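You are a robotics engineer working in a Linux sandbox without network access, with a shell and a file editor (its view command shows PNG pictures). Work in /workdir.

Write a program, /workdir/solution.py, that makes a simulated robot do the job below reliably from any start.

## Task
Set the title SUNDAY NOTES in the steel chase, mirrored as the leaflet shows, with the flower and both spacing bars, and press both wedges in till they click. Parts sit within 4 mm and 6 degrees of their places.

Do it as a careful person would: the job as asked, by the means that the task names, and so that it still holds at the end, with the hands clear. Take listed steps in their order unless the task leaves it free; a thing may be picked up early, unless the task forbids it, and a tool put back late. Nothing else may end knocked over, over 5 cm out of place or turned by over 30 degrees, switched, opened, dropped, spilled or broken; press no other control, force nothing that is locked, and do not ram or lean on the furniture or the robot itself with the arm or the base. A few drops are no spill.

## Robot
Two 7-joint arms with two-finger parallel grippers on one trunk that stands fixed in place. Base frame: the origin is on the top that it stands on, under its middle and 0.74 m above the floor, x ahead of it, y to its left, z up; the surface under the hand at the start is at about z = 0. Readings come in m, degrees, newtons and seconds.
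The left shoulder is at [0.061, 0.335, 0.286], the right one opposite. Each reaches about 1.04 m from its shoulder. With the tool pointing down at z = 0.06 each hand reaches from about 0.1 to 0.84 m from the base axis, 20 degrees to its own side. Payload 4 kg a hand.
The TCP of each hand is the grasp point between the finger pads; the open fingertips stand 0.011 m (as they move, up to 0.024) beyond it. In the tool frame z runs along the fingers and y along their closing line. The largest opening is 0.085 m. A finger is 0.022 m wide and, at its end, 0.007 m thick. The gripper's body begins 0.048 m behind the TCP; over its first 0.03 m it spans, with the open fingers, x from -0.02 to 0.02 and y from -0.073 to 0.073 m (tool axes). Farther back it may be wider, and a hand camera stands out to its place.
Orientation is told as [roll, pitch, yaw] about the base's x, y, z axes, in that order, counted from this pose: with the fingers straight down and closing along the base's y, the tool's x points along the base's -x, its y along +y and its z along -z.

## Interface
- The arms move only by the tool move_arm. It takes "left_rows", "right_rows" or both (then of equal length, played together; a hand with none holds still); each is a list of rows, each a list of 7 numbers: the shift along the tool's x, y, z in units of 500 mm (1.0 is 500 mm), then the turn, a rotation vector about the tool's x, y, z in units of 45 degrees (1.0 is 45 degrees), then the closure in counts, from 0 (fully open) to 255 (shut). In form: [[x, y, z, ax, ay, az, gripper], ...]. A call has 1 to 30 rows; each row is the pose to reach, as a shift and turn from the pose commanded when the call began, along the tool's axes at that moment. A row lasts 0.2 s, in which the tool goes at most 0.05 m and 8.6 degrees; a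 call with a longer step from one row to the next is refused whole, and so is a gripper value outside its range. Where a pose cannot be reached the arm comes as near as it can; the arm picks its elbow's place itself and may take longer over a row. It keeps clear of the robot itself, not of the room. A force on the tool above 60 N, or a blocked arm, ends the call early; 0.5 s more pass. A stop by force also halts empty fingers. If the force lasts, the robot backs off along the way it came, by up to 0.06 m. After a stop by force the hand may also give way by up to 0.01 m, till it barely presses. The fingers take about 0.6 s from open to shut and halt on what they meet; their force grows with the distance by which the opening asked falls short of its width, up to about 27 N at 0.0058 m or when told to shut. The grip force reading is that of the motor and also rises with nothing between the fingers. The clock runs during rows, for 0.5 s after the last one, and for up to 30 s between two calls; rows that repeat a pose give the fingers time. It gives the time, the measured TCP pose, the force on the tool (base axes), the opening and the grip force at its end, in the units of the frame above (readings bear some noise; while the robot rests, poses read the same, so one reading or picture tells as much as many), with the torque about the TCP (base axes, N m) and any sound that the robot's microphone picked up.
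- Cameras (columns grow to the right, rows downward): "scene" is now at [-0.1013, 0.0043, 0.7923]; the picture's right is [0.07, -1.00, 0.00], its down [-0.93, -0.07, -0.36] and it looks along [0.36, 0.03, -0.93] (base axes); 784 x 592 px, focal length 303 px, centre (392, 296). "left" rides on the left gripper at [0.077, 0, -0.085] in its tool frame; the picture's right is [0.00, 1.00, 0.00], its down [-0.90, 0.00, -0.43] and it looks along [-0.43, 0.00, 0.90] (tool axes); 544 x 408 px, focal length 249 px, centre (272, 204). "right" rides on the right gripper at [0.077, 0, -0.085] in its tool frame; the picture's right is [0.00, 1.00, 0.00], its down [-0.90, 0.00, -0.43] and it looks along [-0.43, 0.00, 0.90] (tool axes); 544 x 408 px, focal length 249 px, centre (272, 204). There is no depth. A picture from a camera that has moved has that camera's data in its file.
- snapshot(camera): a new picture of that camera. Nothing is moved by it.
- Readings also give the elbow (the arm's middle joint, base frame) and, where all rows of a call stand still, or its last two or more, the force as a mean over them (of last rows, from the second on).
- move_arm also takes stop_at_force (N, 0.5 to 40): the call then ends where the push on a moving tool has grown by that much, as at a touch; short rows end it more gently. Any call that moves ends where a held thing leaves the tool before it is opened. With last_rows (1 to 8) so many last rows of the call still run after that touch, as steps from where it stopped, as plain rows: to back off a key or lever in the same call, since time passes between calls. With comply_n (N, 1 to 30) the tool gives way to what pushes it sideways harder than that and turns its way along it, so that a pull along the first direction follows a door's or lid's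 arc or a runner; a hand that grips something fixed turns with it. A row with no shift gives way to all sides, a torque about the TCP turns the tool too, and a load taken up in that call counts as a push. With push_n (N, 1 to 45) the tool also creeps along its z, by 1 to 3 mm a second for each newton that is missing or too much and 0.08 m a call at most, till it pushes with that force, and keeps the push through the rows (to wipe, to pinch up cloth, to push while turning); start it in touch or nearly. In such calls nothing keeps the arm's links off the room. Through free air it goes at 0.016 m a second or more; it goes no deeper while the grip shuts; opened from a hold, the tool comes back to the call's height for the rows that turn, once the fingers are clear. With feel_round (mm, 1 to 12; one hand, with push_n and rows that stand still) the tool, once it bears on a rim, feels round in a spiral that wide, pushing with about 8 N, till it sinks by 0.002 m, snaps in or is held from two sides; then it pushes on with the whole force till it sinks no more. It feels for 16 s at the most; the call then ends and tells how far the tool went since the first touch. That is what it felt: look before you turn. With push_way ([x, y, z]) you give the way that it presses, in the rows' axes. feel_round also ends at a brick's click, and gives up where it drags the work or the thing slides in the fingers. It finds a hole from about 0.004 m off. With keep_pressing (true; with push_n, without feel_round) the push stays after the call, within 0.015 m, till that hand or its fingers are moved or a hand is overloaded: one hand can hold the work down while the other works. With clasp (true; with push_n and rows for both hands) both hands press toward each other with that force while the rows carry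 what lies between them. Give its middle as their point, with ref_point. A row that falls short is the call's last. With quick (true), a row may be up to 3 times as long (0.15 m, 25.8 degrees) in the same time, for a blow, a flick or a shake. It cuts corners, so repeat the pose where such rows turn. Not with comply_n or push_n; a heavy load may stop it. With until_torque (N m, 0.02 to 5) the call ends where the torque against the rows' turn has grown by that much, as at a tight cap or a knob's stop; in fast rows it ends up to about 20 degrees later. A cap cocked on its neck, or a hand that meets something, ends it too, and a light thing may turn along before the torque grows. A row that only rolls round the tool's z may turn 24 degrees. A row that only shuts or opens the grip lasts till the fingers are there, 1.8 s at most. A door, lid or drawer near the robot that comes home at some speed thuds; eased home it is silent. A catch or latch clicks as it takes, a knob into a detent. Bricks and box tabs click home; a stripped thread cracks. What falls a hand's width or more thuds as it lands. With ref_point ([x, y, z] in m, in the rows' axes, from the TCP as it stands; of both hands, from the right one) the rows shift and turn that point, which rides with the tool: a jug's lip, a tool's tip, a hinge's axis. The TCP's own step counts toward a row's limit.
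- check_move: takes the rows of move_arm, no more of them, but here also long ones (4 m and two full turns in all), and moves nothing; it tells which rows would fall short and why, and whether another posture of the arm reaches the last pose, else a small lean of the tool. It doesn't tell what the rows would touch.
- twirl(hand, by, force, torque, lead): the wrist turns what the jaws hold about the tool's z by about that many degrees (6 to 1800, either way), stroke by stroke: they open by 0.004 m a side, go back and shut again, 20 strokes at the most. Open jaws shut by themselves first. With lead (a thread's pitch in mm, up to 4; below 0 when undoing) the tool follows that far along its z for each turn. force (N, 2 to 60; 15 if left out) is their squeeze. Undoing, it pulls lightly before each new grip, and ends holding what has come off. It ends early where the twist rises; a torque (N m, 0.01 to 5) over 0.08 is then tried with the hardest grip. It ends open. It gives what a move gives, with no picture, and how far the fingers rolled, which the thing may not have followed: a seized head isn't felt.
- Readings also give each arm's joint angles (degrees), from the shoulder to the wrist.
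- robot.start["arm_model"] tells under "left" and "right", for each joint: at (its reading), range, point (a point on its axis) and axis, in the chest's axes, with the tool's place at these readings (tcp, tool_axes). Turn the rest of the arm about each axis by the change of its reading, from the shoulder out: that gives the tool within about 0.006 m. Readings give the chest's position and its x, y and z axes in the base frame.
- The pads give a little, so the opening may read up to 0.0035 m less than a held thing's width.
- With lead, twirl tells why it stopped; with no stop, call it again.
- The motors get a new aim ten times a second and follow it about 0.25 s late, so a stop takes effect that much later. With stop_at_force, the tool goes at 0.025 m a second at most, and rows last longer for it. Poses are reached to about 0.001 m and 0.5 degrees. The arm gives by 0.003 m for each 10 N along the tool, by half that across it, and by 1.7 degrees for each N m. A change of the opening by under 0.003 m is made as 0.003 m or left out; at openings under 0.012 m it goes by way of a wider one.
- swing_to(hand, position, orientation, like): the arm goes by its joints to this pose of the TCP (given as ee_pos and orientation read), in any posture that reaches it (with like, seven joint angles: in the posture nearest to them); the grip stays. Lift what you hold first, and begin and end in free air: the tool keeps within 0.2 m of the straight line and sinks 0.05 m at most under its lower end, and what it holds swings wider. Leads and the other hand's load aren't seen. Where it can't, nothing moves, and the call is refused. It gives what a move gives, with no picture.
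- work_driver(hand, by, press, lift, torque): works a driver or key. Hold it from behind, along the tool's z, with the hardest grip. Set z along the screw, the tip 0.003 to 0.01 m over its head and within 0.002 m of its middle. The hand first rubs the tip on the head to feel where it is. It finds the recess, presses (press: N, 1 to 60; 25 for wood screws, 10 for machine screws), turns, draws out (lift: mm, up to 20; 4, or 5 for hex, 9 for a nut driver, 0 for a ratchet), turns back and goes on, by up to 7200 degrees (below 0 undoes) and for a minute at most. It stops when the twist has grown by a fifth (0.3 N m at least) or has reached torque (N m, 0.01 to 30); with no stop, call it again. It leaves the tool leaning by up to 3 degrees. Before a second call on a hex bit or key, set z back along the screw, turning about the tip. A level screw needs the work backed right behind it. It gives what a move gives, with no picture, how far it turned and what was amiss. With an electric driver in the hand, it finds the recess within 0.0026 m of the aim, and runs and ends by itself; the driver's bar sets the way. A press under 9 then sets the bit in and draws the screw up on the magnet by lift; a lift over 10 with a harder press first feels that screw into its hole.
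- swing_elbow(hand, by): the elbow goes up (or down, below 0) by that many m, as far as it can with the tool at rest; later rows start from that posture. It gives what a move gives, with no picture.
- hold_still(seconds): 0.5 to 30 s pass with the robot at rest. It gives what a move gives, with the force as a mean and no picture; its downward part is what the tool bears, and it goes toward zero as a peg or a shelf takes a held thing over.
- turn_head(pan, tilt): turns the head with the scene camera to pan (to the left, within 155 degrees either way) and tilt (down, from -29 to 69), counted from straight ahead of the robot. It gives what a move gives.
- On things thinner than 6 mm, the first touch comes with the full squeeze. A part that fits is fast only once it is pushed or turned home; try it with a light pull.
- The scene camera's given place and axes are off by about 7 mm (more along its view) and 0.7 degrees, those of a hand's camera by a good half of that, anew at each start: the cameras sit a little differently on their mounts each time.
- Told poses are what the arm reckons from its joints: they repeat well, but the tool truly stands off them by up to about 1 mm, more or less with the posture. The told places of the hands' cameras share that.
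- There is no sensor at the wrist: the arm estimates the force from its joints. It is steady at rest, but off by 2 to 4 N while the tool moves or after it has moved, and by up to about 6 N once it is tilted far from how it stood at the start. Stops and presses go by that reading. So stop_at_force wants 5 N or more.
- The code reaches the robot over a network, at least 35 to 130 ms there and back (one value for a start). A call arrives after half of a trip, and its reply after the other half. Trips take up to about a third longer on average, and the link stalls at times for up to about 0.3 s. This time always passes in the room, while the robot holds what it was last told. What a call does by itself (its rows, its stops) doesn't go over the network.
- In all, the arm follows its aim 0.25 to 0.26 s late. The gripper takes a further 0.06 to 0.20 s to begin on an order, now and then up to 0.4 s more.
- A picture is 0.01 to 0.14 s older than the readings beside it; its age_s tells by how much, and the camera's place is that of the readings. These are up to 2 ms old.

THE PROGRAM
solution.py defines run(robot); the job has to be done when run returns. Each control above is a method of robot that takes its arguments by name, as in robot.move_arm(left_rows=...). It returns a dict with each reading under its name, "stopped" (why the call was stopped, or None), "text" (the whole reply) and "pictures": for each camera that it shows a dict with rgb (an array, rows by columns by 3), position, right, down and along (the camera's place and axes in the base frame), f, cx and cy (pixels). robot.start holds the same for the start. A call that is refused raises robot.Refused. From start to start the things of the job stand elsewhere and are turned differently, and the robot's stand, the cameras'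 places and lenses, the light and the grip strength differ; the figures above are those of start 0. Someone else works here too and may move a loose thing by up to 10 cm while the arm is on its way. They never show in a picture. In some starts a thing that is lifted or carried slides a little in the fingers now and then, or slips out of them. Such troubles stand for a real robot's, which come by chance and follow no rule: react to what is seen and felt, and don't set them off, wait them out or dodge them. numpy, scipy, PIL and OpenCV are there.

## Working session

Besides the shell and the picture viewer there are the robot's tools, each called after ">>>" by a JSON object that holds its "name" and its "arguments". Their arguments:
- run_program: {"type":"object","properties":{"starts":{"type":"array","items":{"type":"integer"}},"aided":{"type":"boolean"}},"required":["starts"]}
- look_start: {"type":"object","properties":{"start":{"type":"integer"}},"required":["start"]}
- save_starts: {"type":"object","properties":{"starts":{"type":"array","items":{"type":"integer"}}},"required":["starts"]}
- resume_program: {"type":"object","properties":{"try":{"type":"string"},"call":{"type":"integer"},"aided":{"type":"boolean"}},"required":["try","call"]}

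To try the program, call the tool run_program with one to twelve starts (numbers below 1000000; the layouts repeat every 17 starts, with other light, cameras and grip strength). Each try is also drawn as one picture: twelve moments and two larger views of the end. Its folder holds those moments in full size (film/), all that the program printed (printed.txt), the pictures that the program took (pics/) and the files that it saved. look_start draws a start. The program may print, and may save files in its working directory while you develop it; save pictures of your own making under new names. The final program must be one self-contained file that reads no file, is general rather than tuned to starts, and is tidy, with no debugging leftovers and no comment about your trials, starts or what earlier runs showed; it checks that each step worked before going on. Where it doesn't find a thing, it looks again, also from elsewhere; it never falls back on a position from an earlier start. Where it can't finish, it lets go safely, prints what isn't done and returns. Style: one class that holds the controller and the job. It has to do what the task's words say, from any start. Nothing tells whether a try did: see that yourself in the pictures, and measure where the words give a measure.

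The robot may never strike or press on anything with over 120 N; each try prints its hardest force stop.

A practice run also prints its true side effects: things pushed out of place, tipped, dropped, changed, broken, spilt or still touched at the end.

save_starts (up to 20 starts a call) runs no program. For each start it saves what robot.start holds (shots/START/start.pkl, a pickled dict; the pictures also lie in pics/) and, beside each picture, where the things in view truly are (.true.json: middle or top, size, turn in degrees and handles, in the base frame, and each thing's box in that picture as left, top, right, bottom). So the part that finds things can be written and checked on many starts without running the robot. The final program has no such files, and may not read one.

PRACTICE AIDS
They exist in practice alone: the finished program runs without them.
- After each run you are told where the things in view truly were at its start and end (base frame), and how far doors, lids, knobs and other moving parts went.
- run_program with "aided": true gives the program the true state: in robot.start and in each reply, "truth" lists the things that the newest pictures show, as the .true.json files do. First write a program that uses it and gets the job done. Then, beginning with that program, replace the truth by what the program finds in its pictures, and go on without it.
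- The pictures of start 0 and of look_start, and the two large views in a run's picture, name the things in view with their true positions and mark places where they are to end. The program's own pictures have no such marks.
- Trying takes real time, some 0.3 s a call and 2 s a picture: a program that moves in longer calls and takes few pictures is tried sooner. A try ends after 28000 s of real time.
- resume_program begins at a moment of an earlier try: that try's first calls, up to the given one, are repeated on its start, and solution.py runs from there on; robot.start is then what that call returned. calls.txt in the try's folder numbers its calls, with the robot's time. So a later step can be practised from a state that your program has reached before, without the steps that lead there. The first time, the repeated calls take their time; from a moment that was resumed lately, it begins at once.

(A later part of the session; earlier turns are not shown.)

```bash
cd /workdir && cat src/f_see.py src/g_hands.py
```

```text
    # ------------------------------------------------------------ looking

    def view(self, camera, picture=None):
        """A new picture, with the camera's true place, what of the robot hides it, and colours against the table's."""
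        if picture is None:
            self.call('snapshot', camera=camera)
            picture = self.state['pictures'][camera]
        view = make_view(picture)
        view.camera = camera
        self.lenses[camera] = {'f': view.f, 'centre': view.centre, 'size': view.size}
        if camera == 'scene':
            view.cover = [*self.trunk_boxes()[:-1], *self.arm_boxes('left'), *self.arm_boxes('right')]
        else:
            if camera not in self.mounts:
                self.mounts[camera] = camera_mount(view)[0]
            view.tool = self.tool(camera)
            view.pose = view.tool @ self.mounts[camera]
            opening = self.load[camera].width if self.load[camera] else self.state[camera + '_grip_width']
            view.cover = [*self.trunk_boxes(), *gripper_boxes(view.tool, opening)]
        if camera not in self.colours:
            self.colours[camera] = table_colour(view, *self.table_points())
        view.logs, view.tones = view.logs - self.colours[camera], {}
        return view

    def table_points(self, spacing=0.015):
        """Points on the table and what may hide them; till the chase is found, points right before the robot."""
        if self.chase is None:
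            return grid(np.arange(0, 0.55, spacing), np.arange(-0.3, 0.3, spacing), [0]), []
        axes = [np.arange(low + spacing, high, spacing) for low, high in zip(*TABLE)]
        return mapped(self.chase, grid(*axes, [0])), self.room_boxes()

    def scan(self, picture=None):
        """Finds the chase and the leaflet with the head's camera, which turns to either side if need be."""
        ahead, tilt = self.robot.start['head pan, tilt']
        for pan in (ahead, ahead + 30, ahead - 30):
            if abs(self.state['head pan, tilt'][0] - pan) > 1:
                self.call('turn_head', pan=pan, tilt=tilt)
            self.overview, picture = self.view('scene', picture), None
            chase = find_chase(self.overview)
            if chase is not None:
                leaflet, share = find_leaflet(self.overview, chase)
                self.chase = self.scene_chase = chase
                self.leaflet = leaflet if share > 0.3 or self.leaflet is None else self.leaflet
                return True
        return False

    def sight_chase(self, hand):
        """Looks at the whole chase with a hand, whose own errors then go into its idea of where the chase is."""
        for distances in ((0.22, 0.26, 0.3), (0.28, 0.34), (0.2,)):
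            view = self.look_at('chase', self.chase @ shift(z=RIM / 2), distances, [hand])
            found = view and find_chase(view)
            if found is not None and near(found, self.chase, 0.06, 10):
                self.chase = self.chases[hand] = self.fit_chase(view, found, 0.004)
                return view
        return None

    def fit_chase(self, view, pose, lengthwise, boxes=()):
        """The chase's pose in a view, near a given one; `lengthwise` tells how far it may stray along x."""
        sigma = np.array([lengthwise, 0.002, 0.0003, 0.002, 0.002, 0.004])
        pose, share = fit_edges([view], chase_edges, pose, sigma, (4, 3, 2, 2), [*self.part_boxes(), *boxes])
        if share < 0.15:
            raise RuntimeError('the chase does not show where it should')
        return frame(at=pose[:3, 3]) @ turn('z', yaw_of(pose))

    def notice(self, view):
        """Brings the list of loose parts up to date with a picture."""
        boxes = self.room_boxes()
        seated, old = self.seated_parts(), list(self.parts)
        found = [new for new in find_parts(view, self.chase, boxes, seated)
                 if not any(new.kind == part.kind and apart(new.pose, part.pose)[0] < 0.01 for part in seated)]
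        for new in sorted(found, key=lambda part: not part.sure):
            alike = [part for part in (old if new.sure else self.parts) if colour_of(part.kind) == colour_of(new.kind)]
            twin = min(alike, key=lambda part: distance_to(part, new), default=None)
            if twin is None or distance_to(twin, new) > (0.004 if new.sure and twin.sure
                                                        and twin.quality < ALL_ROUND else 0.022):
                self.parts.append(Record(**vars(new), looks=0, fails=0))
                continue
            old = [part for part in old if part is not twin]
            hard_to_tell = twin.kind == ('wedge' if abs(twin.pose[2, 2]) > 0.7 else 'bar')
            if twin.sure and hard_to_tell and 'merit' in vars(new):
                same = judged(view, twin.kind, twin.pose, boxes)
                new = same if same.fits and same.merit > new.merit - 0.35 else new
            if (new.sure, 1.25 * new.quality) >= (twin.sure, twin.quality):
                vars(twin).update(vars(new))
        for part in old:
            poses = [shift(*step) @ part.pose for step in grid(*[(-0.012, 0.012)] * 2, [0])]
            if min(in_sight(view, part.kind, pose, boxes) for pose in poses) < 0.9:
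                continue
            if view.f / norm(view.pose[:3, 3] - part.pose[:3, 3]) > LEAST_SCALE:
                same = judged(view, part.kind, part.pose, [*boxes, *boxes_of(seated), *self.rim_boxes()])
                if same.fits and part.kind != 'block':
                    part.pose, part.sure = same.pose, True
                else:
                    self.forget(part)
            elif part.sure and in_sight(view, part.kind, part.pose, [*boxes, *boxes_of([*found, *seated])]) > 0.9:
                self.forget(part)

    def knows(self, part):
        return any(part is known for known in self.parts)

    def forget(self, part):
        self.parts = [known for known in self.parts if known is not part]

    def look_at(self, kind, pose, distances=(0.17, 0.22), hands=HANDS, share=0.9):
        """Brings a hand's camera over a thing, as straight above it as may be, to see at least some share of it.

        Returns the view, or None.
        """
        yaw, lean, slant, distance = grid(range(0, 360, 30), (0, 15, -15, 30, -30, 45, 60), (8, 22, 33), distances).T
        sight = distance[:, None] * np.c_[-np.sin(np.radians(slant)), 0 * slant, np.cos(np.radians(slant))]
        tools = frame(at=pose[:3, 3]) @ turn('z', yaw) @ FINGERS_DOWN @ turn('y', lean) \
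            @ frame(at=-CAMERA_MOUNT[:3, 3] - sight)
        costs = ((lean - slant) / 25) ** 2 + np.abs(lean) / 60 + 8 * distance + slant / 60
        choices = []
        for hand in hands:
            clear = self.hand_gap(hand, tools, shape_of(FULL_OPENING)) > 0.012
            fine = (index for index in np.argsort(costs) if clear[index] and len(self.free_postures(hand, tools[index]))
                    and self.shown(hand, tools[index], kind, pose) > share)
            choices += [(costs[index] + self.toil(hand, tools[index]), hand, index) for index in islice(fine, 30)]
        for _, hand, index in sorted(choices)[:10]:
            self.opening[hand] = FULL_OPENING
            if self.travel(hand, tools[index]):
                return self.view(hand)
        return None

    def shown(self, hand, tool, kind, pose):
        """The share of a thing that a hand's camera would show from a tool pose, even if it lay a little off."""
        view = Record(pose=tool @ CAMERA_MOUNT, **self.lenses[hand], cover=gripper_boxes(tool, FULL_OPENING))
        boxes = [*self.trunk_boxes(), *self.room_boxes()]
        return min(in_sight(view, kind, shift(*step) @ pose, boxes) for step in grid(*[(-0.008, 0.008)] * 2, [0]))

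    def examine(self, part):
        """Takes a close look at a part, and more from other sides if it may not simply stand on the table."""
        part.looks += 1
        distances = ((0.17, 0.22), (0.2, 0.26), (0.15,))[part.looks % 3 - 1]
        looks = (self.look_at('block', part.pose, share=share) for share in (0.9, 0.6, 0.3))
        view = self.look_at(part.kind, part.pose, distances) or next(filter(None, looks), None)
        if view:
            self.notice(view)
            if self.knows(part) and (self.suspect(part) if part.sure else part.looks > 1):
                self.puzzle_out(part, view)

    def in_the_way(self, part):
        """Whether a loose part lies in or on the chase, or right beside it."""
        return gap(corners_of(part.kind, part.pose), 0, [(self.chase, (*OUTSIDE, 1), 0)]) < 0.008

    def suspect(self, part):
        """Whether one view is too little to go by for a part."""
        return part.quality < ALL_ROUND and (part.fails or self.in_the_way(part) or not face_up(part))

    def puzzle_out(self, part, view):
        """Finds a part's pose from views all round it, however it leans and whatever it lies on."""
        hand, views, pivot = view.camera, [view], shift(*part.pose[:3, 3])
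        start, share = inv(pivot) @ self.aim[hand], 0.9 * self.shown(hand, self.aim[hand], 'block', part.pose)
        for azimuth in turn('z', yaw_of(start) + np.array([0, 120, 240])):
            for tool in pivot @ azimuth @ turn('x', [20, 12]) @ inv(azimuth) @ start:
                if self.shown(hand, tool, 'block', part.pose) > share and self.sweep_to(hand, tool):
                    views.append(self.view(hand))
                    break
        known = [*self.seated_parts(), *(each for each in self.parts if each.sure and each is not part)]
        charts = [make_chart(view, self.chase, self.room_boxes(), known) for view in views]
        if len(charts) > 1:
            kind, pose = tumbled(charts, part.kind if part.kind in RESTING_SIDES else 'block', part.pose[:3, 3],
                                 [*boxes_of(known), *self.rim_boxes()])
            if pose is not None:
                vars(part).update(kind=kind, pose=pose, sure=True, quality=ALL_ROUND)

    def survey(self):
        """Looks over the table with the head, both arms being out of the way."""
        for hand in HANDS:
            self.park(hand)
        view = self.view('scene')
        view.pose = self.chase @ inv(self.scene_chase) @ view.pose
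        self.notice(view)
        return view

    def comb(self):
        """Looks over the whole table with the hands' cameras, one place at a time, the least seen first."""
        places = mapped(self.chase, grid(np.arange(-0.6, 0.61, 0.15), np.arange(-0.28, 0.36, 0.12), [0.01]))
        while len(places):
            hidden = ~visible(self.overview, places, self.room_boxes())
            place = places[(norm(places - self.chase[:3, 3], axis=1) - 0.3 * hidden).argmin()]
            view = self.look_at('block', shift(*place), (0.26, 0.3))
            left = norm(places - place, axis=1) > 0.01
            if view:
                self.notice(view)
                left &= np.array([in_sight(view, 'bar', shift(*spot)) < 1 for spot in places])
                yield
            places = places[left]

    # ------------------------------------------------------------ choosing grasps

    def toil(self, hand, tool):
        """How much work it is to bring the tool to a pose; infinite where the arm cannot get there."""
        joints = self.free_postures(hand, tool)
        work = effort(self.joints(hand), joints) / 2 + strain(self.arms[hand], joints)
        return work.min(initial=np.inf) + 0.4 * (other(hand) in self.busy)

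    def holds(self, part, pose, grasps):
        """The grasps with which a hand can take a part that lies at a pose, the best first."""
        pose = grounded(part.kind, pose)
        poses = twins(part.kind, pose) if pose[2, 2] > 0.7 else [pose]
        choices = []
        for pose, grasp, hand in product(poses, grasps, HANDS):
            tool = pose @ grasp.pose
            toil = self.toil(hand, tool)
            if toil == np.inf or not len(self.free_postures(hand, tool @ HOVER)):
                continue
            way = np.array([tool, tool @ shift(z=-0.015), tool @ HOVER])
            spare = next((spare for spare in (0.016, 0.008)
                          if self.hand_gap(hand, way, shape_of(grasp.width + spare), part).min() > 0.0002), None)
            standoff = spare and next((step for step in STANDOFFS if len(self.free_postures(hand, tool @ step))
                                       and self.hand_gap(hand, tool @ step, shape_of(0.05)) > 0.008), None)
            tries = sum(near(tool, aim, 0.015, 20) + near(tool, aim, 0.03, 360) for used, aim in self.failed
                        if used == hand)
            if standoff is not None and tries < 4:
                shut = shape_of(grasp.width - 0.002)
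                pinches = gap(mapped(tool, shut.centres), shut.radii, self.part_boxes(part)) < 0
                choices.append(Record(hand=hand, pose=pose, grasp=grasp, opening=grasp.width + spare, standoff=standoff,
                                      load=Record(kind=part.kind, width=grasp.width, pose=squared(inv(grasp.pose))),
                                      cost=grasp.cost + toil + (spare < 0.01) + tries / 2 + 2 * pinches))
        return sorted(choices, key=lambda hold: hold.cost)

    def can_put(self, hand, part, width, tools):
        """Whether a hand reaches some poses and has room there to let go of a part."""
        return all(len(self.free_postures(hand, tool)) for tool in (tools[0], tools[-1])) \
            and self.hand_gap(hand, np.array(tools), shape_of(width + 0.004), part).min() > 0

    def setting_holds(self, part, pose):
        """The holds with which a part can go straight into the next slot of its kind."""
        kind, slot = next((entry for entry in SLOTS[self.seated:] if entry[0] == part.kind), SLOTS[0])
        way = self.chase @ slot @ way_in(kind)[[0, -1]]
        choices = [hold for hold in self.holds(part, pose, setting_grasps(kind, slot)) if hold.hand in self.chases
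                   and self.can_put(hold.hand, part, hold.grasp.width, way @ hold.grasp.pose)]
        for hold in choices:
            hold.targets, hold.purpose = [way @ hold.grasp.pose], 'set'
            hold.cost += self.toil(hold.hand, hold.targets[0][0]) / 2
        return sorted(choices, key=lambda hold: hold.cost)

    def shifting_holds(self, part, pose, roll, wanted=lambda pose: True):
        """The holds with which a part can be moved, or rolled by a quarter turn, to wanted poses on free spots."""
        spots = self.free_spots(part.kind, part)
        grasps = (rolling_grasps if roll else moving_grasps)(part.kind, pose)
        for hold in self.holds(part, pose, grasps)[:24]:
            hold.rest, hold.purpose = hold.grasp.box @ turn('y', -90 * roll), 'roll' if roll else 'move'
            places = self.places_for(hold.hand, hold.load, hold.rest, hold.pose @ hold.grasp.pose, spots, part)
            places = (place for place in places if not near(place, pose, 0.04, 25) and wanted(place))
            hold.spots = list(islice(places, 3))
            hold.targets = [[shift(z=0.025) @ tool, tool] for tool in (spot @ hold.grasp.pose for spot in hold.spots)]
            if hold.spots:
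                yield hold

    def turning_holds(self, part, pose, wanted=lambda pose: True):
        """The holds with which a part that is not face up gets a quarter turn; a bar is tipped over where it lies."""
        if part.kind != 'bar':
            yield from self.shifting_holds(part, pose, True, wanted)
            return
        for hold in self.holds(part, pose, tipping_grasps(pose)):
            tool, hold.purpose = hold.pose @ hold.grasp.tipped, 'tip'
            hold.targets = [[shift(z=0.025) @ tool, shift(z=0.01) @ tool]]
            if self.can_put(hold.hand, part, hold.grasp.width + 0.004, hold.targets[0]):
                yield hold

    def dragging_holds(self, part):
        """The holds with which a part that no fingers fit around can be dragged to where it has more room."""
        boxes = [*self.part_boxes(part), *self.rim_boxes(), *self.trunk_boxes(0.04), *self.room_boxes()]
        headings = turn('z', yaw_of(part.pose) + np.arange(0, 360, 15))
        ways = mapped(headings, [(0.02, 0, 0), (0.04, 0, 0)]).reshape(-1, 3)
        sections = corners_of(part.kind, part.pose).reshape(-1, 4, 3)
        rooms = gap(sections + np.linspace(0, ways, 9)[..., None, None, :], 0, boxes)
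        gains = (rooms[-1] - rooms[0]).mean(1) * (rooms.min((0, 2)) > min(rooms[0].min(), 0.002) - 0.001)
        for hold in self.holds(part, part.pose, dragging_grasps(part.kind, part.pose)) if gains.max() > 0.005 else ():
            hold.way, hold.purpose = ways[gains.argmax()], 'drag'
            yield hold

    def free_spots(self, kind, skip=None):
        """Poses on the table or on a board with room for a part and a hand around them, and how awkward each is."""
        size = HALF_SIZES[kind] * (1, 1, 0) if kind == 'bar' else np.array([0.017, 0.017, 0])
        choices = grid(np.arange(-0.42, 0.43, 0.035), np.arange(-0.245, 0.18, 0.035), [0], np.arange(0, 360, 30))
        spots = self.chase @ frame(at=choices[:, :3]) @ turn('z', choices[:, 3])
        points = mapped(spots, grid(np.linspace(-1, 1, 5), (-1, 0, 1), [0]) * (size + (0.012, 0.012, 0)))
        blue = sample(tone(self.overview, 'blue'), project(self.overview, points))
        table, board = (np.abs(blue) < 0.13).mean(1), ((blue > 0.2) & (blue < 0.6)).mean(1)
        spots[:, 2, 3] += BOARD * (board > table)
        boxes = [*self.part_boxes(skip), *self.rim_boxes(), (self.chase, (*POCKET, RIM), 0)]
        tall = gap(points, 0, [*self.trunk_boxes(), *self.room_boxes()])
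        room = np.minimum(gap(points, 0, boxes), tall - 0.05)
        reach = np.array([norm(spots[:, :2, 3] - arm.points[1, :2], axis=1) for arm in self.arms.values()])
        awkward = np.maximum(0, np.abs(reach - 0.47) - 0.1)
        costs = norm(choices[:, :2], axis=1) + 4 * awkward.min(0) + awkward.max(0) - 4 * np.minimum(room, 0.04) \
            - 2 * np.minimum(tall, 0.15) + 0.05 * board
        fine = visible(self.overview, points).all(1) & (np.minimum(table, board) < 0.1) & (room > 0.012)
        return Record(poses=spots[fine], costs=costs[fine])

    def places_for(self, hand, load, rest, start, spots, skip=None):
        """Poses on free spots, with the part's frame `rest` level, at which a hand can leave its load."""
        poses = spots.poses @ shift(z=np.abs(rest[:3, 2]) @ HALF_SIZES[load.kind]) @ inv(rest)
        tools = poses @ inv(load.pose)
        wrists = norm(tools[:, :3, 3] - WRIST_LENGTH * tools[:, :3, 2] - self.arms[hand].points[1], axis=1)
        distances, angles = apart(start, tools)
        costs = spots.costs + distances / 3 + angles / 600 + 3 * np.maximum(0, np.abs(wrists - 0.52) - 0.12)
        fine = (poses[index] for index in np.argsort(costs)[:300] if self.can_put(
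            hand, skip, load.width + 0.012, [shift(z=0.025) @ tools[index], tools[index] @ HOVER, tools[index]]))
        return islice(fine, 30)

    def leads_on(self, part, hold, joints):
        """Whether a tool path leads from a grasp, made in a given posture, to one of the hold's targets."""
        tool, shape = hold.pose @ hold.grasp.pose, shape_of(0, hold.load)
        return any(any(self.routes(hold.hand, joints, [tool, *target], shape, part)) for target in hold.targets)

    def handy(self, part, pose):
        """Whether a part that lay at a pose could be set, or else rolled, from there without lifting it high."""
        if pose[2, 2] > 0.7 and part.kind == 'block':
            return True
        holds = self.setting_holds(part, pose) if pose[2, 2] > 0.7 else self.turning_holds(part, pose)
        for hold in islice(holds, 3):
            joints = self.free_postures(hold.hand, hold.pose @ hold.grasp.pose)
            if self.leads_on(part, hold, joints[strain(self.arms[hold.hand], joints).argmin()]):
                return True
        return False

    # ------------------------------------------------------------ taking and putting down

    def approach(self, part, holds, low):
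        """Brings a hand near a part for the first of some holds to which there is a way, and returns that hold.

        If the part is to stay low, the arm takes a posture from which it can carry it along a tool path.
        """
        for hold in islice(holds, 8):
            tool, self.opening[hold.hand] = hold.pose @ hold.grasp.pose, hold.opening
            suits = partial(self.leads_on, part, hold) if low else None
            if self.travel(hold.hand, tool @ hold.standoff, [tool @ HOVER, tool], suits):
                return hold
        return None

    def take(self, part, hold):
        """Measures a part in two pictures, grips it and lifts it. Tells if it lay as planned for."""
        hand, kind, grasp = hold.hand, part.kind, hold.grasp
        views, before = [self.view(hand)], part.pose
        self.failed.append((hand, hold.pose @ grasp.pose))
        self.notice(views[0])
        pose = min(twins(kind, part.pose), key=lambda twin: apart(hold.pose, twin)[1])
        if part.kind != kind or not self.knows(part) or apart(hold.pose, pose)[1] > 15:
            return False
        boxes = [*self.part_boxes(part), *self.rim_boxes()]
        starts = grid(*[(0, -0.003, 0.003)] * 2, [0]) if part.pose is before else [(0, 0, 0)]
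        pose = fit_part(views, kind, pose, looseness(pose, 0.002, 0.05), boxes, starts)[0]
        self.go(hand, [levelled(kind, pose) @ grasp.pose @ HOVER])
        views.append(self.view(hand))
        pose, share = settled(views, kind, pose, boxes)
        if kind == 'wedge' and face_up(part):
            flipped, rival = settled(views, kind, shift(z=0.007) @ pose @ turn('x', 180), boxes)
            if rival > share + 0.06 + 10 * min(0, corners_of(kind, pose)[:, 2].min()):
                part.pose, part.quality = flipped, ALL_ROUND
                return False
        part.sure, part.quality = False, 0
        if share < 0.5:
            part.fails, part.looks = part.fails + 1, 0
            return False
        part.pose = pose = grounded(kind, pose, -0.001)
        tool = pose @ grasp.pose
        self.go(hand, [tool @ shift(z=-0.03)])
        self.go(hand, [tool], step=0.005, stop_at_force=12)
        self.set_opening(hand, 0)
        self.load[hand] = Record(kind=kind, width=grasp.width, pose=squared(inv(self.tool(hand)) @ pose))
        self.forget(part)
        if kind == 'block' and 0.016 < self.state[hand + '_grip_width'] < 0.034:
            self.load[hand].width = self.state[hand + '_grip_width']
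        if kind == 'bar' and abs(abs(self.state[hand + '_grip_width'] - grasp.width) - 0.004) < 0.001:
            part = self.let_go(hand, 0.012)
            part.pose, part.sure = max(part.pose @ turn('x', [90, -90]), key=lambda pose: pose[2, 2]), True
            return False
        self.check_grip(hand)
        self.go(hand, [shift(z=0.015) @ self.aim[hand]], step=0.008)
        self.check_grip(hand)
        self.failed.pop()
        return True

    def holding(self, hand):
        """Whether the opening agrees with the load's width."""
        return -0.0055 < self.state[hand + '_grip_width'] - self.load[hand].width < 0.0045

    def check_grip(self, hand):
        if not self.holding(hand):
            raise RuntimeError(f'the {self.load[hand].kind} is not in the {hand} hand')

    def let_go(self, hand, spare):
        """Opens the fingers and draws them back. The part counts as a loose one that lies where it was left."""
        load, self.load[hand] = self.load[hand], None
        part = loose(load.kind, self.tool(hand) @ load.pose)
        self.parts.append(part)
        self.set_opening(hand, load.width + spare)
        self.move(hand, [self.aim[hand] @ shift(z=-0.02)], step=0.01)
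        return part

    def tip_over(self, hand, tool):
        """Stands a bar on one of its lower edges, leaning so far that it falls flat once the fingers are gone."""
        if not self.travel(hand, shift(z=0.025) @ tool, [shift(z=0.01) @ tool]):
            raise RuntimeError('no way to tip the bar over')
        self.check_grip(hand)
        self.move(hand, [shift(z=-0.001) @ tool], step=0.002, stop_at_force=6)
        part = self.let_go(hand, 0.005)
        part.pose = resting('bar', turn('z', yaw_of(part.pose)), part.pose[:3, 3])
        self.move(hand, [shift(z=0.04) @ self.aim[hand]])

    def drag(self, part, hold):
        """Drags a part along under the shut fingers; where it ends is to be seen anew."""
        self.go(hold.hand, [hold.pose @ hold.grasp.pose @ HOVER])
        self.press(hold.hand, hold.pose @ hold.grasp.top, 8, hold.way)
        vars(part).update(vars(loose(part.kind, shift(*hold.way) @ part.pose)), fails=part.fails + 1)

    def put_aside(self, hand, rest, planned=()):
        """Puts the load down with its frame `rest` level, at one of some planned poses or else on any free spot."""
        load = self.load[hand]
        poses = [*planned, *islice(self.places_for(hand, load, rest, self.aim[hand], self.free_spots(load.kind)), 8)]
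        for go_to, pose in product((self.sweep_to, self.swing_over), poses):
            tool = pose @ inv(load.pose)
            if self.can_put(hand, None, load.width + 0.012, [tool]) and go_to(hand, shift(z=0.025) @ tool, [tool]):
                self.check_grip(hand)
                self.move(hand, [shift(z=0.008) @ tool], step=0.005, stop_at_force=12)
                self.move(hand, [shift(z=-0.001) @ tool], step=0.002, stop_at_force=8)
                self.check_grip(hand)
                if self.tool(hand)[2, 3] - tool[2, 3] > 0.012:
                    self.parts.append(loose('block', pose))
                    raise RuntimeError(f'something lies under the {load.kind}')
                part = self.let_go(hand, 0.016)
                part.pose, part.sure = pose, load.kind != 'block'
                return
        raise RuntimeError(f'no room to put the {load.kind} down')
```

```bash
cd /workdir && cat src/h_job.py src/z_run.py
```

```text
    # ------------------------------------------------------------ setting

    def seated_parts(self):
        return [Record(kind=kind, pose=self.chase @ slot) for kind, slot in SLOTS[:self.seated]]

    def measure_load(self, hand, view):
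        """Finds how the part lies in the fingers now."""
        load = self.load[hand]
        pose, grip = view.tool @ load.pose, shift(*(inv(load.pose) @ shift(z=0.018))[:3, 3])
        if load.kind == 'bar':
            sigma, starts = np.array([0.0005, 0.0007, 0.0003, 0.005, 0.02, 0.005]), [(0, 0, 0)]
            view = Record(**{**vars(view), 'cover': gripper_boxes(view.tool, load.width + 0.012)})
        else:
            sigma = np.array([0.003, 0.0007, 0.001, 0.01, 0.1, 0.01])
            starts = grid((0, -0.003, 0.003), [0], (0, -0.004)) @ pose[:3, :3].T
        pose, share = fit_part([view], load.kind, pose, sigma, (), starts, grip)
        if share < 0.45:
            raise RuntimeError(f'the {load.kind} has shifted in the hand')
        load.pose = inv(view.tool) @ pose

    def guide(self, hand, poses, slack=0.003):
        """Moves the load gently through some poses; it may meet something only that near to one of them."""
        for tool in poses @ inv(self.load[hand].pose):
            stopped = self.move(hand, [tool], step=0.003, stop_at_force=15)
            self.check_grip(hand)
            if stopped and apart(tool, self.tool(hand))[0] > slack:
                raise RuntimeError(stopped)

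    def feel(self, hand, seat, goal):
        """Moves the load towards a pose in a slot's frame till it meets something, and returns its pose there."""
        load = self.load[hand]
        stopped = self.move(hand, [seat @ goal @ inv(load.pose)], step=0.001, stop_at_force=8)
        pose = inv(seat) @ self.tool(hand) @ load.pose
        self.check_grip(hand)
        if not (stopped or apart(pose, goal)[0] > 0.0015) or apart(pose, goal)[0] > 0.008:
            raise RuntimeError(f'the {load.kind} does not touch where it should')
        return pose

    def lay_bar(self, hand, seat):
        """Lines a bar up against the letters, lowers its free end, feels for the rim with it and lowers the other."""
        self.guide(hand, seat @ np.array([slanted(-4, -8, 26, 26), slanted(-4, -8, 16, 16), slanted(-4, -2, 16, 16)]))
        touch = self.feel(hand, seat, slanted(-4, 3.5, 16, 16) @ turn('z', 0.5))
        if touch[2, 3] > 0.018:
            raise RuntimeError('the bar rests on something')
        seat = seat @ shift(y=touch[1, 3] - 0.0006) @ turn('z', yaw_of(touch))
        self.guide(hand, seat @ np.array([slanted(-4, 0, 16, 16), slanted(-4, 0, 16, 0), slanted(-2, 0, 15, 0)]))
        touch = self.feel(hand, seat, slanted(6, 0, 15, 0))
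        self.guide(hand, seat @ shift(x=touch[0, 3] - 0.0005) @ way_in('bar')[-1:])

    def set_part(self, hand):
        """Carries the load into the next slot, and checks that it sits there."""
        kind, slot = SLOTS[self.seated]
        load, way = self.load[hand], way_in(kind)
        tools = self.chase @ slot @ way @ inv(load.pose)
        if not self.travel(hand, tools[0], tools[-1:]):
            raise RuntimeError(f'no way to the slot of the {kind}')
        self.check_grip(hand)
        view = self.view(hand)
        self.measure_load(hand, view)
        self.chase = self.fit_chase(view, self.chases[hand], 0.0002, [(view.tool @ load.pose, HALF_SIZES[kind], 0.001)])
        seat = self.chase @ slot
        if kind == 'bar':
            self.lay_bar(hand, seat)
        else:
            self.guide(hand, seat @ way[1:], 0.009 if kind == 'wedge' else 0.003)
        part = self.let_go(hand, 0.005)
        if kind == 'wedge':
            return self.drive_in(hand, part)
        self.move(hand, [shift(z=0.025) @ self.aim[hand]])
        if not self.sits(self.view(hand), self.seated):
            raise RuntimeError(f'the {kind} does not sit in its place')
        return self.count_in(part)

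    def drive_in(self, hand, wedge):
        """Presses the wedge that stands in the next slot, harder each time, till it has clicked.

        The fingers stand upright if the arm can reach like that, since an edge of theirs tends to tip the wedge.
        """
        top = self.chase @ SLOTS[self.seated][1] @ shift(z=HALF_SIZES['wedge'][2])
        heading = turn('z', yaw_of(self.aim[hand] @ FINGERS_DOWN))
        tool = frame(at=top[:3, 3]) @ heading @ FINGERS_DOWN @ shift(z=-tip_reach(0.012))
        self.sweep_to(hand, shift(z=0.015) @ tool, [shift(z=-0.005) @ tool])
        for force in (20, 28, 36):
            self.press(hand, top, force)
            if self.clicked:
                self.move(hand, [shift(z=0.025) @ self.aim[hand]])
                return self.count_in(wedge)
        raise RuntimeError('the wedge does not click')

    def count_in(self, part):
        """Notes that a part sits in the next slot. The work is to be inspected before and after each bar."""
        self.forget(part)
        self.in_doubt |= any(kind == 'bar' for kind, _ in SLOTS[self.seated:self.seated + 2])
        self.seated, self.detours, self.clicked = self.seated + 1, 0, False

    def press(self, hand, spot, force, way=(0, 0, 0)):
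        """Presses down on a spot with the lowest edge of the shut fingers, along a way if given, and lifts them."""
        rot = self.aim[hand][:3, :3]
        tool = frame(rot, spot[:3, 3]) @ shift(0.009 * np.clip(rot[2, 0] / 0.08, -1, 1), 0, -tip_reach(0.012))
        self.go(hand, [shift(z=0.015) @ tool])
        self.set_opening(hand, 0)
        self.move(hand, [shift(z=-0.002) @ tool], step=0.002, stop_at_force=8)
        start, end = self.aim[hand], shift(*way) @ self.aim[hand]
        poses = [*[start] * 3, *between(start, end, 3 + int(norm(way) / 0.005))]
        self.call('move_arm', **self.rows(hand, poses), push_n=force, push_way=(-rot[2]).tolist())
        self.call('move_arm', **self.rows(hand, between(start, shift(z=0.035) @ start, 7)))
        self.aim[hand] = self.tool(hand)

    def sits(self, view, index):
        """Whether a view shows a part in its slot. A block may stand a little out of its row: the bar lines it up."""
        kind, seat = SLOTS[index][0], self.chase @ SLOTS[index][1]
        others = [part for place, part in enumerate(self.seated_parts()) if place != index]
        boxes = [*boxes_of(others), *self.rim_boxes()]
        if kind not in OUTLINES:
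            inset = HALF_SIZES[kind] - (0.003, 0.003, 0)
            top = mapped(seat, inset * grid(*[np.linspace(-1, 1, 20)] * 2, [1]))
            coloured = sample(tone(view, colour_of(kind)), project(view, top[visible(view, top, boxes)])) > 0.5
            return coloured.sum() > 0.9 * len(coloured)
        starts = grid((0, -0.0025), (0, -0.004), [0]) @ seat[:3, :3].T
        pose, share = fit_part([view], kind, seat, looseness(seat, 0.002, 0.03), boxes, starts)
        out = np.clip(offset(seat, pose)[1], -0.0025, 0)
        return share > 0.45 and near(seat @ shift(y=out), pose, 0.0035, 5) and sign_match(view, kind, pose) > 0.5 \
            and not upside_down(view, kind, pose, boxes)

    def inspect(self):
        """Looks over the chase. While no wedge is in, setting begins anew at a part that is not in its place."""
        self.in_doubt, astray = False, [index for index in range(self.seated) if SLOTS[index][0] != 'wedge']
        for distances in ((0.18, 0.22), (0.15,), (0.25,)):
            view = astray and self.look_at('bar', self.chase @ shift(z=RIM), distances, list(self.chases))
            if view:
                self.chase = self.fit_chase(view, self.chase, 0.002)
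                astray = [index for index in astray if not self.sits(view, index)]
                for kind, slot in SLOTS[self.seated:self.seated + 1]:
                    if kind == 'wedge' and self.sits(view, self.seated):
                        self.parts.append(Record(**{**vars(loose(kind, self.chase @ slot)), 'sure': True}))
        self.astray, first = astray, next((index for index in astray if self.redone.count(index) < 2), None)
        if first is not None and SLOTS[self.seated - 1][0] != 'wedge':
            self.parts += [loose(part.kind, part.pose) for part in reversed(self.seated_parts()[first:])]
            self.seated, self.astray, self.redone = first, [], [*self.redone, first]

    # ------------------------------------------------------------ the job

    def choose(self, kind):
        """A loose part of a kind, or a block that lies so that its sign does not show."""
        for _ in chain([None], self.searches()):
            while True:
                sure = [part for part in self.parts if part.sure and part.kind == kind]
                vague = [part for part in self.parts if not part.sure and part.looks < 3
                         and colour_of(part.kind) == colour_of(kind)]
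                sure.sort(key=lambda part: (part.fails, not face_up(part), apart(self.chase, part.pose)[0]))
                if sure and not (sure[0].fails and vague):
                    return sure[0]
                if not vague:
                    break
                here = next((self.aim[hand] for hand in self.busy), self.chase)
                self.examine(min(vague, key=lambda part: (part.looks, part.kind != kind, apart(here, part.pose)[0])))
            for part in self.parts:
                if part.sure and part.kind == 'block' and kind in OUTLINES:
                    return part
        self.mishaps += MOST_MISHAPS // 2
        for part in self.parts:
            part.looks = 0
        raise RuntimeError(f'the {kind} is nowhere to be seen')

    def searches(self):
        """Ever wider searches for parts, one look at a time."""
        yield self.survey()
        yield from self.comb()

    def options(self, part, due):
        """Lists of holds for a part, the best first, each with whether the part is to stay low on its way.

        A part that is due is set, and one that is not face up is rolled; else it goes to a handier spot first.
        """
        verdicts = {}

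        def handy(pose):
            key = tuple(np.round(pose[:3], 3).ravel() + 0.0)
            if key not in verdicts:
                verdicts[key] = self.handy(part, pose)
            return verdicts[key]

        def onward():
            if face_up(part):
                return self.setting_holds(part, part.pose) if due else []
            return self.turning_holds(part, part.pose, handy)

        yield onward(), True
        if self.detours < 2 or not due:
            yield self.shifting_holds(part, part.pose, False, handy), True
        yield onward(), False
        yield self.shifting_holds(part, part.pose, False, handy), False
        if not face_up(part):
            yield self.turning_holds(part, part.pose), False
        yield self.shifting_holds(part, part.pose, False), False
        if part.fails < 6:
            yield self.dragging_holds(part), False

    def advance(self):
        """Does the next thing that has to be done: clears the chase, or brings the next part nearer to its slot."""
        kind, slot = SLOTS[self.seated]
        strays = [part for part in self.parts if self.in_the_way(part) and (part.sure or part.looks < 3)]
        if self.in_doubt and not strays:
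            return self.inspect()
        part = min(strays, key=lambda stray: (stray.fails, stray.kind == kind)) if strays else self.choose(kind)
        if not part.sure or (self.suspect(part) and part.looks < 2):
            return self.examine(part)
        placed = part.kind == kind and any(near(self.chase @ slot, twin, 0.003, 4) for twin in twins(kind, part.pose))
        if placed and kind != 'wedge':
            return self.count_in(part)
        for holds, low in self.options(part, part.kind == kind and len(strays) < 2):
            hold = self.approach(part, holds, low)
            if hold:
                break
        else:
            vars(part).update(vars(loose(part.kind, part.pose)), fails=part.fails + 1)
            self.failed.clear()
            raise RuntimeError(f'no hand can take the {part.kind}')
        if placed and hold.purpose == 'set':
            return self.drive_in(hold.hand, part)
        if hold.purpose == 'drag':
            return self.drag(part, hold)
        if not self.take(part, hold):
            return None
        if hold.purpose == 'set':
            return self.set_part(hold.hand)
        if hold.purpose == 'tip':
            return self.tip_over(hold.hand, part.pose @ hold.grasp.tipped)
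        self.detours += not strays and hold.purpose == 'move'
        self.in_doubt |= bool(strays and self.seated)
        return self.put_aside(hold.hand, hold.rest, hold.spots)

    def recover(self):
        """After a mishap: gets the hand clear and empty, and notes where a lost part may lie."""
        for hand in self.busy:
            load = self.load[hand]
            self.in_doubt |= bool(norm((self.aim[hand] - self.chase)[:2, 3]) < 0.15)
            if load and not self.holding(hand):
                pose = resting(load.kind, np.eye(4), (self.aim[hand] @ load.pose)[:3, 3])
                self.parts.append(loose(load.kind, pose))
                self.load[hand] = None
                self.set_opening(hand, max(load.width, self.state[hand + '_grip_width']) + 0.008)
            self.move(hand, [raised(self.aim[hand], self.shape(hand))], step=0.015)
            if self.load[hand]:
                self.put_aside(hand, upright_frames(self.aim[hand] @ load.pose)[0])

    def get_bearings(self):
        """Finds the chase and the leaflet, calibrates the cameras and looks over the table."""
        pictures = self.robot.start['pictures']
        if not self.scan(pictures['scene']):
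            pictures = dict.fromkeys(HANDS)
            for hand in HANDS:
                self.move(hand, [shift(-0.05, 0, 0.15) @ self.aim[hand]], stop_at_force=15)
                self.resting[hand] = self.joints(hand)
            if not self.scan():
                raise RuntimeError('the chase is nowhere to be seen')
        for hand in HANDS:
            self.view(hand, pictures[hand])
        for hand in HANDS:
            self.park(hand)
        self.scan()
        hands = sorted(HANDS, key=lambda hand: -self.toil(hand, self.chase @ shift(z=0.1) @ FINGERS_DOWN))
        views = [view for view in map(self.sight_chase, hands) if view]
        if not views:
            raise RuntimeError('neither hand finds the chase')
        correction = self.chase @ inv(self.scene_chase)
        self.leaflet, self.overview.pose = correction @ self.leaflet, correction @ self.overview.pose
        for view in (self.overview, *views):
            self.notice(view)

    def attempt(self, step, *arguments):
        """Runs a step and tells if it went well."""
        try:
            step(*arguments)
            return True
        except (RuntimeError, ValueError, IndexError, cv2.error, self.robot.Refused) as trouble:
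            print('Trouble:', trouble)
            self.mishaps += 1
            return False

    def wind_up(self, hand):
        """Leaves an arm empty and clear of the work."""
        if self.load[hand]:
            self.move(hand, [shift(z=-self.aim[hand][2, 3]) @ self.aim[hand]], step=0.005, stop_at_force=8)
            self.let_go(hand, 0.016)
        if self.chase is not None and not self.attempt(self.park, hand):
            self.move(hand, [raised(self.aim[hand], self.shape(hand), 0.12)], stop_at_force=15)

    def work(self):
        """Does the job, parks both arms and prints what has come of it."""
        if self.attempt(self.get_bearings):
            for _ in range(MOST_STEPS):
                if self.seated < len(SLOTS) and self.mishaps < MOST_MISHAPS and not self.attempt(self.advance):
                    while not self.attempt(self.recover) and self.mishaps < MOST_MISHAPS:
                        continue
            if not any(self.load.values()):
                self.attempt(self.inspect)
        for hand in sorted(HANDS, key=lambda hand: not self.load[hand]):
            self.attempt(self.wind_up, hand)
        undone = [NAMES.get(kind, kind) for index, (kind, _) in enumerate(SLOTS)
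                  if index >= self.seated or index in self.astray]
        print('Not set: ' + ', '.join(undone) if undone else 'The title is set, and both wedges have clicked.')


def run(robot):
    Typesetter(robot).work()
```

```bash
cd /workdir && grep -n "def camera_mount" -A32 src/d_vision.py src/d_vparts.py; cat dev/build.py; cat dev/trace.py | head -80; cat dev/calls.py
```

```text
src/d_vision.py:149:def camera_mount(view):
src/d_vision.py-150-    """A hand camera's true place on the tool, from how it sees the open gripper."""
src/d_vision.py-151-    points, ways = along(np.concatenate([GRIPPER_EDGES[:, ::-1], GRIPPER_EDGES * (1, -1, 1)]), 0.001)
src/d_vision.py-152-    view = Record(**{**vars(view), 'pose': CAMERA_MOUNT, 'cover': []})
src/d_vision.py-153-    normals = unit(project(view, points + 1e-4 * ways) - project(view, points))[:, ::-1] * (3, -3)
src/d_vision.py-154-    shifts = grid(*[np.arange(-0.0135, 0.014, 0.0015)] * 3)
src/d_vision.py-155-    pixels = project(view, points[::2] + shifts[:, None])
src/d_vision.py-156-    dark = cv2.GaussianBlur(tone(view, 'dark'), (0, 0), 1.3)
src/d_vision.py-157-    contrast = np.clip(sample(dark, pixels + normals[::2]) - sample(dark, pixels - normals[::2]), -0.5, 0.7)
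src/d_vision.py-158-    pose, share = fit_edges([view], lambda *_: [('dark', points, ways)], shift(*shifts[contrast.mean(1).argmax()]),
src/d_vision.py-159-                            np.array([0.005] * 3 + [0.006] * 3), (5, 3, 2, 2), prior=np.eye(4))
src/d_vision.py-160-    return inv(pose) @ CAMERA_MOUNT, share
src/d_vision.py-161-
src/d_vision.py-162-
src/d_vision.py-163-def chase_edges(view, pose):
src/d_vision.py-164-    """The chase as a model for fit_edges."""
src/d_vision.py-165-    outer = np.concatenate([rectangle(np.negative(OUTSIDE), OUTSIDE, height) for height in (0, RIM)])
src/d_vision.py-166-    return [('blue', *around(silhouette(view, pose, outer), 0.004)),
src/d_vision.py-167-            ('dark', *around(rectangle(np.negative(POCKET), POCKET, RIM), 0.004)),
src/d_vision.py-168-            *[('red', *around(rectangle(*mark, RIM), 0.004)) for mark in RED_MARKS]]
src/d_vision.py-169-
src/d_vision.py-170-
src/d_vision.py-171-def find_chase(view):
src/d_vision.py-172-    """The chase in a wide view: a dark grey rectangle on the table's colour, with red marks at one end."""
src/d_vision.py-173-    places = grid(np.arange(-0.1, 1.0, 0.004), np.arange(-0.8, 0.8, 0.004), [0.01]).reshape(-1, 400, 3)
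src/d_vision.py-174-    blue, light = (sample(tone(view, name), project(view, places)) for name in ('blue', 'light'))
src/d_vision.py-175-    seen = visible(view, places)
src/d_vision.py-176-    steel = np.float32(seen & (blue > 0.12) & (light < -0.2))
src/d_vision.py-177-    table = np.float32(seen & (np.abs(blue) < 0.12) & (light > -0.5))
src/d_vision.py-178-    patch = grid(*[np.arange(-32, 33) * 0.004] * 2, [0]).reshape(65, 65, 3)
src/d_vision.py-179-    best = (0, None)
src/d_vision.py-180-    for yaw in range(0, 180, 6):
src/d_vision.py-181-        beyond = (np.abs(mapped(turn('z', -yaw), patch)[..., :2]) - OUTSIDE).max(-1)
import sys, glob
# build.py [dev tail files...]: final build without arguments
s=''.join(open(f).read() for f in sorted(glob.glob('/workdir/src/[a-y]_*.py')))
if len(sys.argv)>1:
    for f in sys.argv[1:]: s+='\n\n'+open(f).read()
else: s+=open('/workdir/src/z_run.py').read()
compile(s,'solution.py','exec')
open('/workdir/solution.py','w').write(s); print(len(s.splitlines()),'lines')
import pickle, time, traceback, os
np.set_printoptions(suppress=True,linewidth=200,precision=1)
TN={'letter %s block'%k.lower():k for k in WIDTHS}; TN.update({'flower block':'*','spacing bar':'bar','locking wedge':'wedge'})
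LOG=open('trace.txt','w')
def log(*a): print(*a,file=LOG,flush=True)
LAST=[0]; FITS=[]
def fit_part(*a,_f=fit_part,**k):
    LAST[0]=_f(*a,**k); FITS.append(LAST[0]); return LAST[0]
class Dev(Typesetter):
    n=0; views=[]; clicks=0
    def t(self): return '%4.0f'%self.state['time_s']
    def call(self,name,**k):
        r=super().call(name,**k)
        extra={key:v for key,v in self.state.items() if 'hear' in key}
        if 'push_n' in k: h=[x for x in HANDS if x+'_rows' in k][0]; log(self.t(),'   push',k.get('push_n'),'z %.1f'%(1e3*self.state[h+'_ee_pos'][2]),np.array(self.state[h+'_force']),'lean %.0f'%np.degrees(np.arccos(min(1,-self.tool(h)[2,2]))))
        if r or extra: log(self.t(),'   !',name,(r or '')[:70],extra or '')
        self.clicks+='snap' in str(extra)
        for key in extra: del self.state[key]
        return r
    def view(self,camera,picture=None):
        v=super().view(camera,picture)
        if picture is None: self.n+=1; picture=self.state['pictures'][camera]
        v.n=self.n
        pickle.dump(dict(pic=picture,pose=v.pose,tool=getattr(v,'tool',None),cover=v.cover,colour=self.colours[camera],chase=self.chase,leaflet=self.leaflet,seated=self.seated,parts=self.parts,load=self.load,camera=camera),open('v%03d.pkl'%self.n,'wb'))
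        return v
    def rel(self,pose): return (inv(self.chase)@pose)[:3,3]*1e3
    def notice(self,view):
        super().notice(view); log(self.t(),'  v%d:'%view.n,' '.join(p.kind+('' if p.sure else '?') for p in self.parts))
    def examine(self,part):
        log(self.t(),'examine',part.kind,self.rel(part.pose),part.looks); super().examine(part)
    def puzzle_out(self,part,view):
        n=self.n; a=(part.kind,part.pose.copy()); c=time.process_time(); super().puzzle_out(part,view); tr=self.truth(view.camera,part)
        pickle.dump(dict(views=list(range(n,self.n+1)),kind=a[0],pose=a[1],known=[p for p in self.parts if p.sure and p is not part],truth=tr),open('p%03d.pkl'%n,'wb'))
        log(self.t(),'  PUZZLE v%d-%d'%(n,self.n),a[0],'->',part.kind,part.quality==ALL_ROUND,self.rel(part.pose),np.round(part.pose[2,:3],2).tolist(),'tilt %.0f'%np.degrees(np.arccos(part.pose[2,2].clip(-1,1))),tr and ('true',TN[tr['name']],self.rel(shift(*tr['centre'])),round(tr['tilt'])),'cpu %.0f'%(time.process_time()-c))
    def truth(self,camera,part):
        t=[x for x in self.state.get('truth') or [] if x['name'] in TN and colour_of(TN[x['name']])==colour_of(part.kind)]
        return min(t,key=lambda x:norm(x['centre']-part.pose[:3,3]),default=None)
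    def swing(self,hand,stops):
        t=self.state['time_s']; super().swing(hand,stops); log(self.t(),'  swing','LOADED' if self.load[hand] else '',hand,'%.0f s'%(self.state['time_s']-t))
    def take(self,part,hold):
        g=hold.pose@hold.grasp.pose
        log(self.t(),'take',part.kind,hold.hand,self.rel(part.pose),hold.purpose.upper(),'lean %.0f cost %.1f'%(np.degrees(np.arccos(min(1,-g[2,2]))),hold.cost))
        r=super().take(part,hold)
        log(self.t(),'  taken',r,'v%d'%self.n,part.pose[:3,3]*1e3,'tilt %.1f'%np.degrees(np.arccos(min(1,np.abs(part.pose[2,:3]).max()))),'width %.1f'%(1e3*self.state[hold.hand+'_grip_width'])); return r
    def drag(self,part,hold):
        a=self.rel(part.pose); super().drag(part,hold); self.state={**self.state,**self.robot.snapshot(camera=hold.hand)}; tr=self.truth(hold.hand,part)
        log(self.t(),'DRAG',part.kind,hold.hand,a,'->',self.rel(part.pose),'true',tr and (self.rel(shift(*tr['centre'])),tr['tilt']))
    def put_aside(self,hand,*a):
        super().put_aside(hand,*a); log(self.t(),'  put aside',self.rel(self.parts[-1].pose))
    def measure_load(self,hand,view):
        a=self.load[hand].pose; super().measure_load(hand,view); o=offset(a,self.load[hand].pose); log(self.t(),'  v%d load moved'%view.n,o[:3]*1e3,np.degrees(o[3:]))
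    def fit_chase(self,view,pose,*b):
        r=super().fit_chase(view,pose,*b); o=offset(pose,r); log(self.t(),'  v%d chase'%view.n,o[:3]*1e3,'%.2f'%np.degrees(o[5])); return r
    def move(self,hand,corners,*a,**k):
        r=super().move(hand,corners,*a,**k); l=self.load[hand]
        if r and 'short' in r: log('     short:',offset(corners[-1],self.tool(hand))[:3]*1e3,self.joints(hand),np.array(self.state[hand+'_force']),[(k,str(v)[:150]) for k,v in self.state.items() if k not in self.robot.start and not any(w in k for w in ('taken','allow','mean','stopped in'))])
        if l and k.get('stop_at_force')==15 and l.kind in ('bar','wedge'):
            o=offset(self.chase@SLOTS[self.seated][1],self.tool(hand)@l.pose); log(self.t(),'    at',o[:3]*1e3,np.degrees(o[3:]),'force',np.array(self.state[hand+'_force'])@self.chase[:3,:3])
        return r
    def let_go(self,hand,spare):
        f=np.array(self.state[hand+'_force']); p=super().let_go(hand,spare); o=offset(self.chase@SLOTS[self.seated][1],p.pose)
        if norm(o[:3])<0.02: log(self.t(),'  let go',o[:3]*1e3,np.degrees(o[3:]),'force',f@self.chase[:3,:3])
        return p
    def inspect(self):
        self.quiet=[]; n=self.seated; super().inspect(); q=np.array(self.quiet or [[0]*4]); self.quiet=None
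        log(self.t(),'inspect v%d'%self.n,n,'->',self.seated,self.astray,'worst mm %.1f yaw %.1f'%tuple(q[:,:2].max(0)),'share %.2f match %.2f'%tuple(q[:,2:].min(0)))
    def feel(self,hand,seat,goal):
        r=super().feel(hand,seat,goal); log(self.t(),'    felt',r[:3,3]*1e3,'%.2f'%yaw_of(r),'force',np.array(self.state[hand+'_force'])@self.chase[:3,:3]); return r
    quiet=None
    def sits(self,view,index):
        kind,slot=SLOTS[index]; FITS.clear(); r=super().sits(view,index); p,s=FITS[0] if FITS else LAST[0]
        if kind not in OUTLINES:
            if self.quiet is None or (kind=='bar' and not r): log(self.t(),'  v%d sits'%view.n,kind,r)
            return r
        if self.quiet is not None: o=offset(self.chase@slot,p); self.quiet.append((1e3*norm(o[:3]),abs(np.degrees(o[5])),s,sign_match(view,kind,p))); return r
        o=offset(self.chase@slot,p); log(self.t(),'  v%d sits'%view.n,kind,r,o[:3]*1e3,np.degrees(o[3:]),round(s,2),'%.2f'%sign_match(view,kind,p) if kind in OUTLINES else ''); return r
    def attempt(self,step,*a):
        def s(*a):
            try: step(*a)
            except Exception:
class Dev2(Dev):
    calls=[]
    def call(self,name,**k):
        before={h:(self.joints(h),self.aim[h].copy()) for h in HANDS}; keys=set(self.state)
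        r=super().call(name,**k)
        if name in ('move_arm','swing_to','swing_elbow'):
            h=k.get('hand') or [x for x in HANDS if x+'_rows' in k][0]
            new=[x for x in self.state if x not in keys and ('lean' in x or 'hardest' in x)]
            self.calls.append(dict(t=self.state['time_s'],name=name,hand=h,k=k,j0=before[h][0],aim=before[h][1],j1=self.joints(h),elbow=self.state[h+'_elbow'],stopped=r,new=new,chase=self.chase,leaflet=self.leaflet,reach=self.out_of_reach))
            if new: log(self.t(),'   !',new)
        if self.state['time_s']>TMAX: self.mishaps=MOST_MISHAPS
        return r
    def work(self):
        try: super().work()
        finally: pickle.dump(dict(calls=self.calls,arms=self.arms),open('calls.pkl','wb'))
DEV=Dev2
TMAX=1e9
```

```bash
cd /workdir && ls -t dev/*.py | head -12; cat $(ls -t dev/u*.py | head -1)
```

```text
dev/u79.py
dev/e30.py
dev/probe.py
dev/u78.py
dev/u77.py
dev/u76.py
dev/u75.py
dev/final_candidate4.py
dev/rs.py
dev/rs2.py
dev/e29.py
dev/e28.py
exec(open('/workdir/dev/lib.py').read())
import os
np.set_printoptions(precision=1)
R=[]
for r in sorted(glob.glob('/workdir/runs/0[3-6]*'))[::-1]:
  for h in HANDS:
    f=f'{r}/pics/000_{h}'
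    if not os.path.exists(f+'.json') or not os.path.exists(f+'.png') or r.split('start')[1]+h in [x[0] for x in R]: continue
    p=json.load(open(f+'.json')); p['rgb']=cv2.imread(f+'.png')[...,::-1]
    m,s=camera_mount(make_view(p)); o=offset(CAMERA_MOUNT,m); R.append((r.split('start')[1]+h,s,(m-CAMERA_MOUNT)[:3,3]*1e3,np.degrees(o[3:]),r))
print(len(R)); A=np.array([[*r[2],*r[3]] for r in R]); print(A.mean(0),A.std(0),A.min(0),A.max(0))
for r in sorted(R,key=lambda r:r[1])[:8]: print(r)
```

```bash
cd /workdir && python dev/build.py dev/trace.py dev/calls.py
```

```text
2256 lines
```

```bash
cd /workdir && cat dev/lib.py | head -20; cp dev/u79.py dev/u80.py; sed -i "s/np.arange(-0.0135, 0.014, 0.0015)/np.arange(-0.018, 0.019, 0.0015)/" src/d_vision.py; time python dev/u80.py
```

```text
import pickle, json, glob, sys, time
for f in sorted(glob.glob('/workdir/src/[a-d]_*.py')): exec(compile(open(f).read(),f,'exec'))
np.set_printoptions(suppress=True,linewidth=170,precision=4)
def shot(s): return pickle.load(open(f'/workdir/shots/{s}/start.pkl','rb'))
def draw(im,view,pts,col=(0,255,0),sc=1):
    for p in project(view,pts): cv2.circle(im,tuple(np.round((p+0.5)*sc-0.5).astype(int).tolist()),1 if sc>1 else 0,col,-1)
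350
[-0.   0.2 -0.   0.1  0.   0. ] [3.1 2.4 4.2 0.2 0.3 0.2] [-7.7 -6.6 -9.4 -0.4 -0.8 -0.6] [ 9.5  6.9 14.6  0.7  0.8  0.7]
('83left', np.float64(0.8433734939759037), array([0.3, 1.7, 1.5]), array([-0. , -0.2,  0.1]), '/workdir/runs/041_start83')
('106right', np.float64(0.8731343283582089), array([-1. ,  1.4,  4.8]), array([ 0.1, -0.3,  0.2]), '/workdir/runs/046_start106')
('65right', np.float64(0.8795180722891566), array([ 0.7, -0.2,  0.2]), array([ 0.4, -0. ,  0. ]), '/workdir/runs/034_start65')
('1010right', np.float64(0.8837209302325582), array([-0.9, -0.2,  5.8]), array([0.4, 0.2, 0.1]), '/workdir/runs/049_start1010')
('40004right', np.float64(0.8854961832061069), array([-4.9,  0.2,  7.8]), array([-0. ,  0.3,  0.7]), '/workdir/runs/069_start40004')
('4011left', np.float64(0.8855421686746988), array([-2.3,  0.2,  0.5]), array([ 0.2,  0.1, -0.1]), '/workdir/runs/061_start4011')
('4008left', np.float64(0.8855421686746988), array([-3.8, -3.2,  2.2]), array([ 0.4,  0.2, -0.2]), '/workdir/runs/061_start4008')
('1018left', np.float64(0.8870967741935484), array([-1.7,  2.4,  9.5]), array([0.2, 0.1, 0.1]), '/workdir/runs/050_start1018')
real	1m4.947s
user	0m59.322s
sys	0m4.658s
```

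```bash
cd /workdir && python dev/build.py dev/trace.py dev/calls.py
```

```text
2256 lines
```

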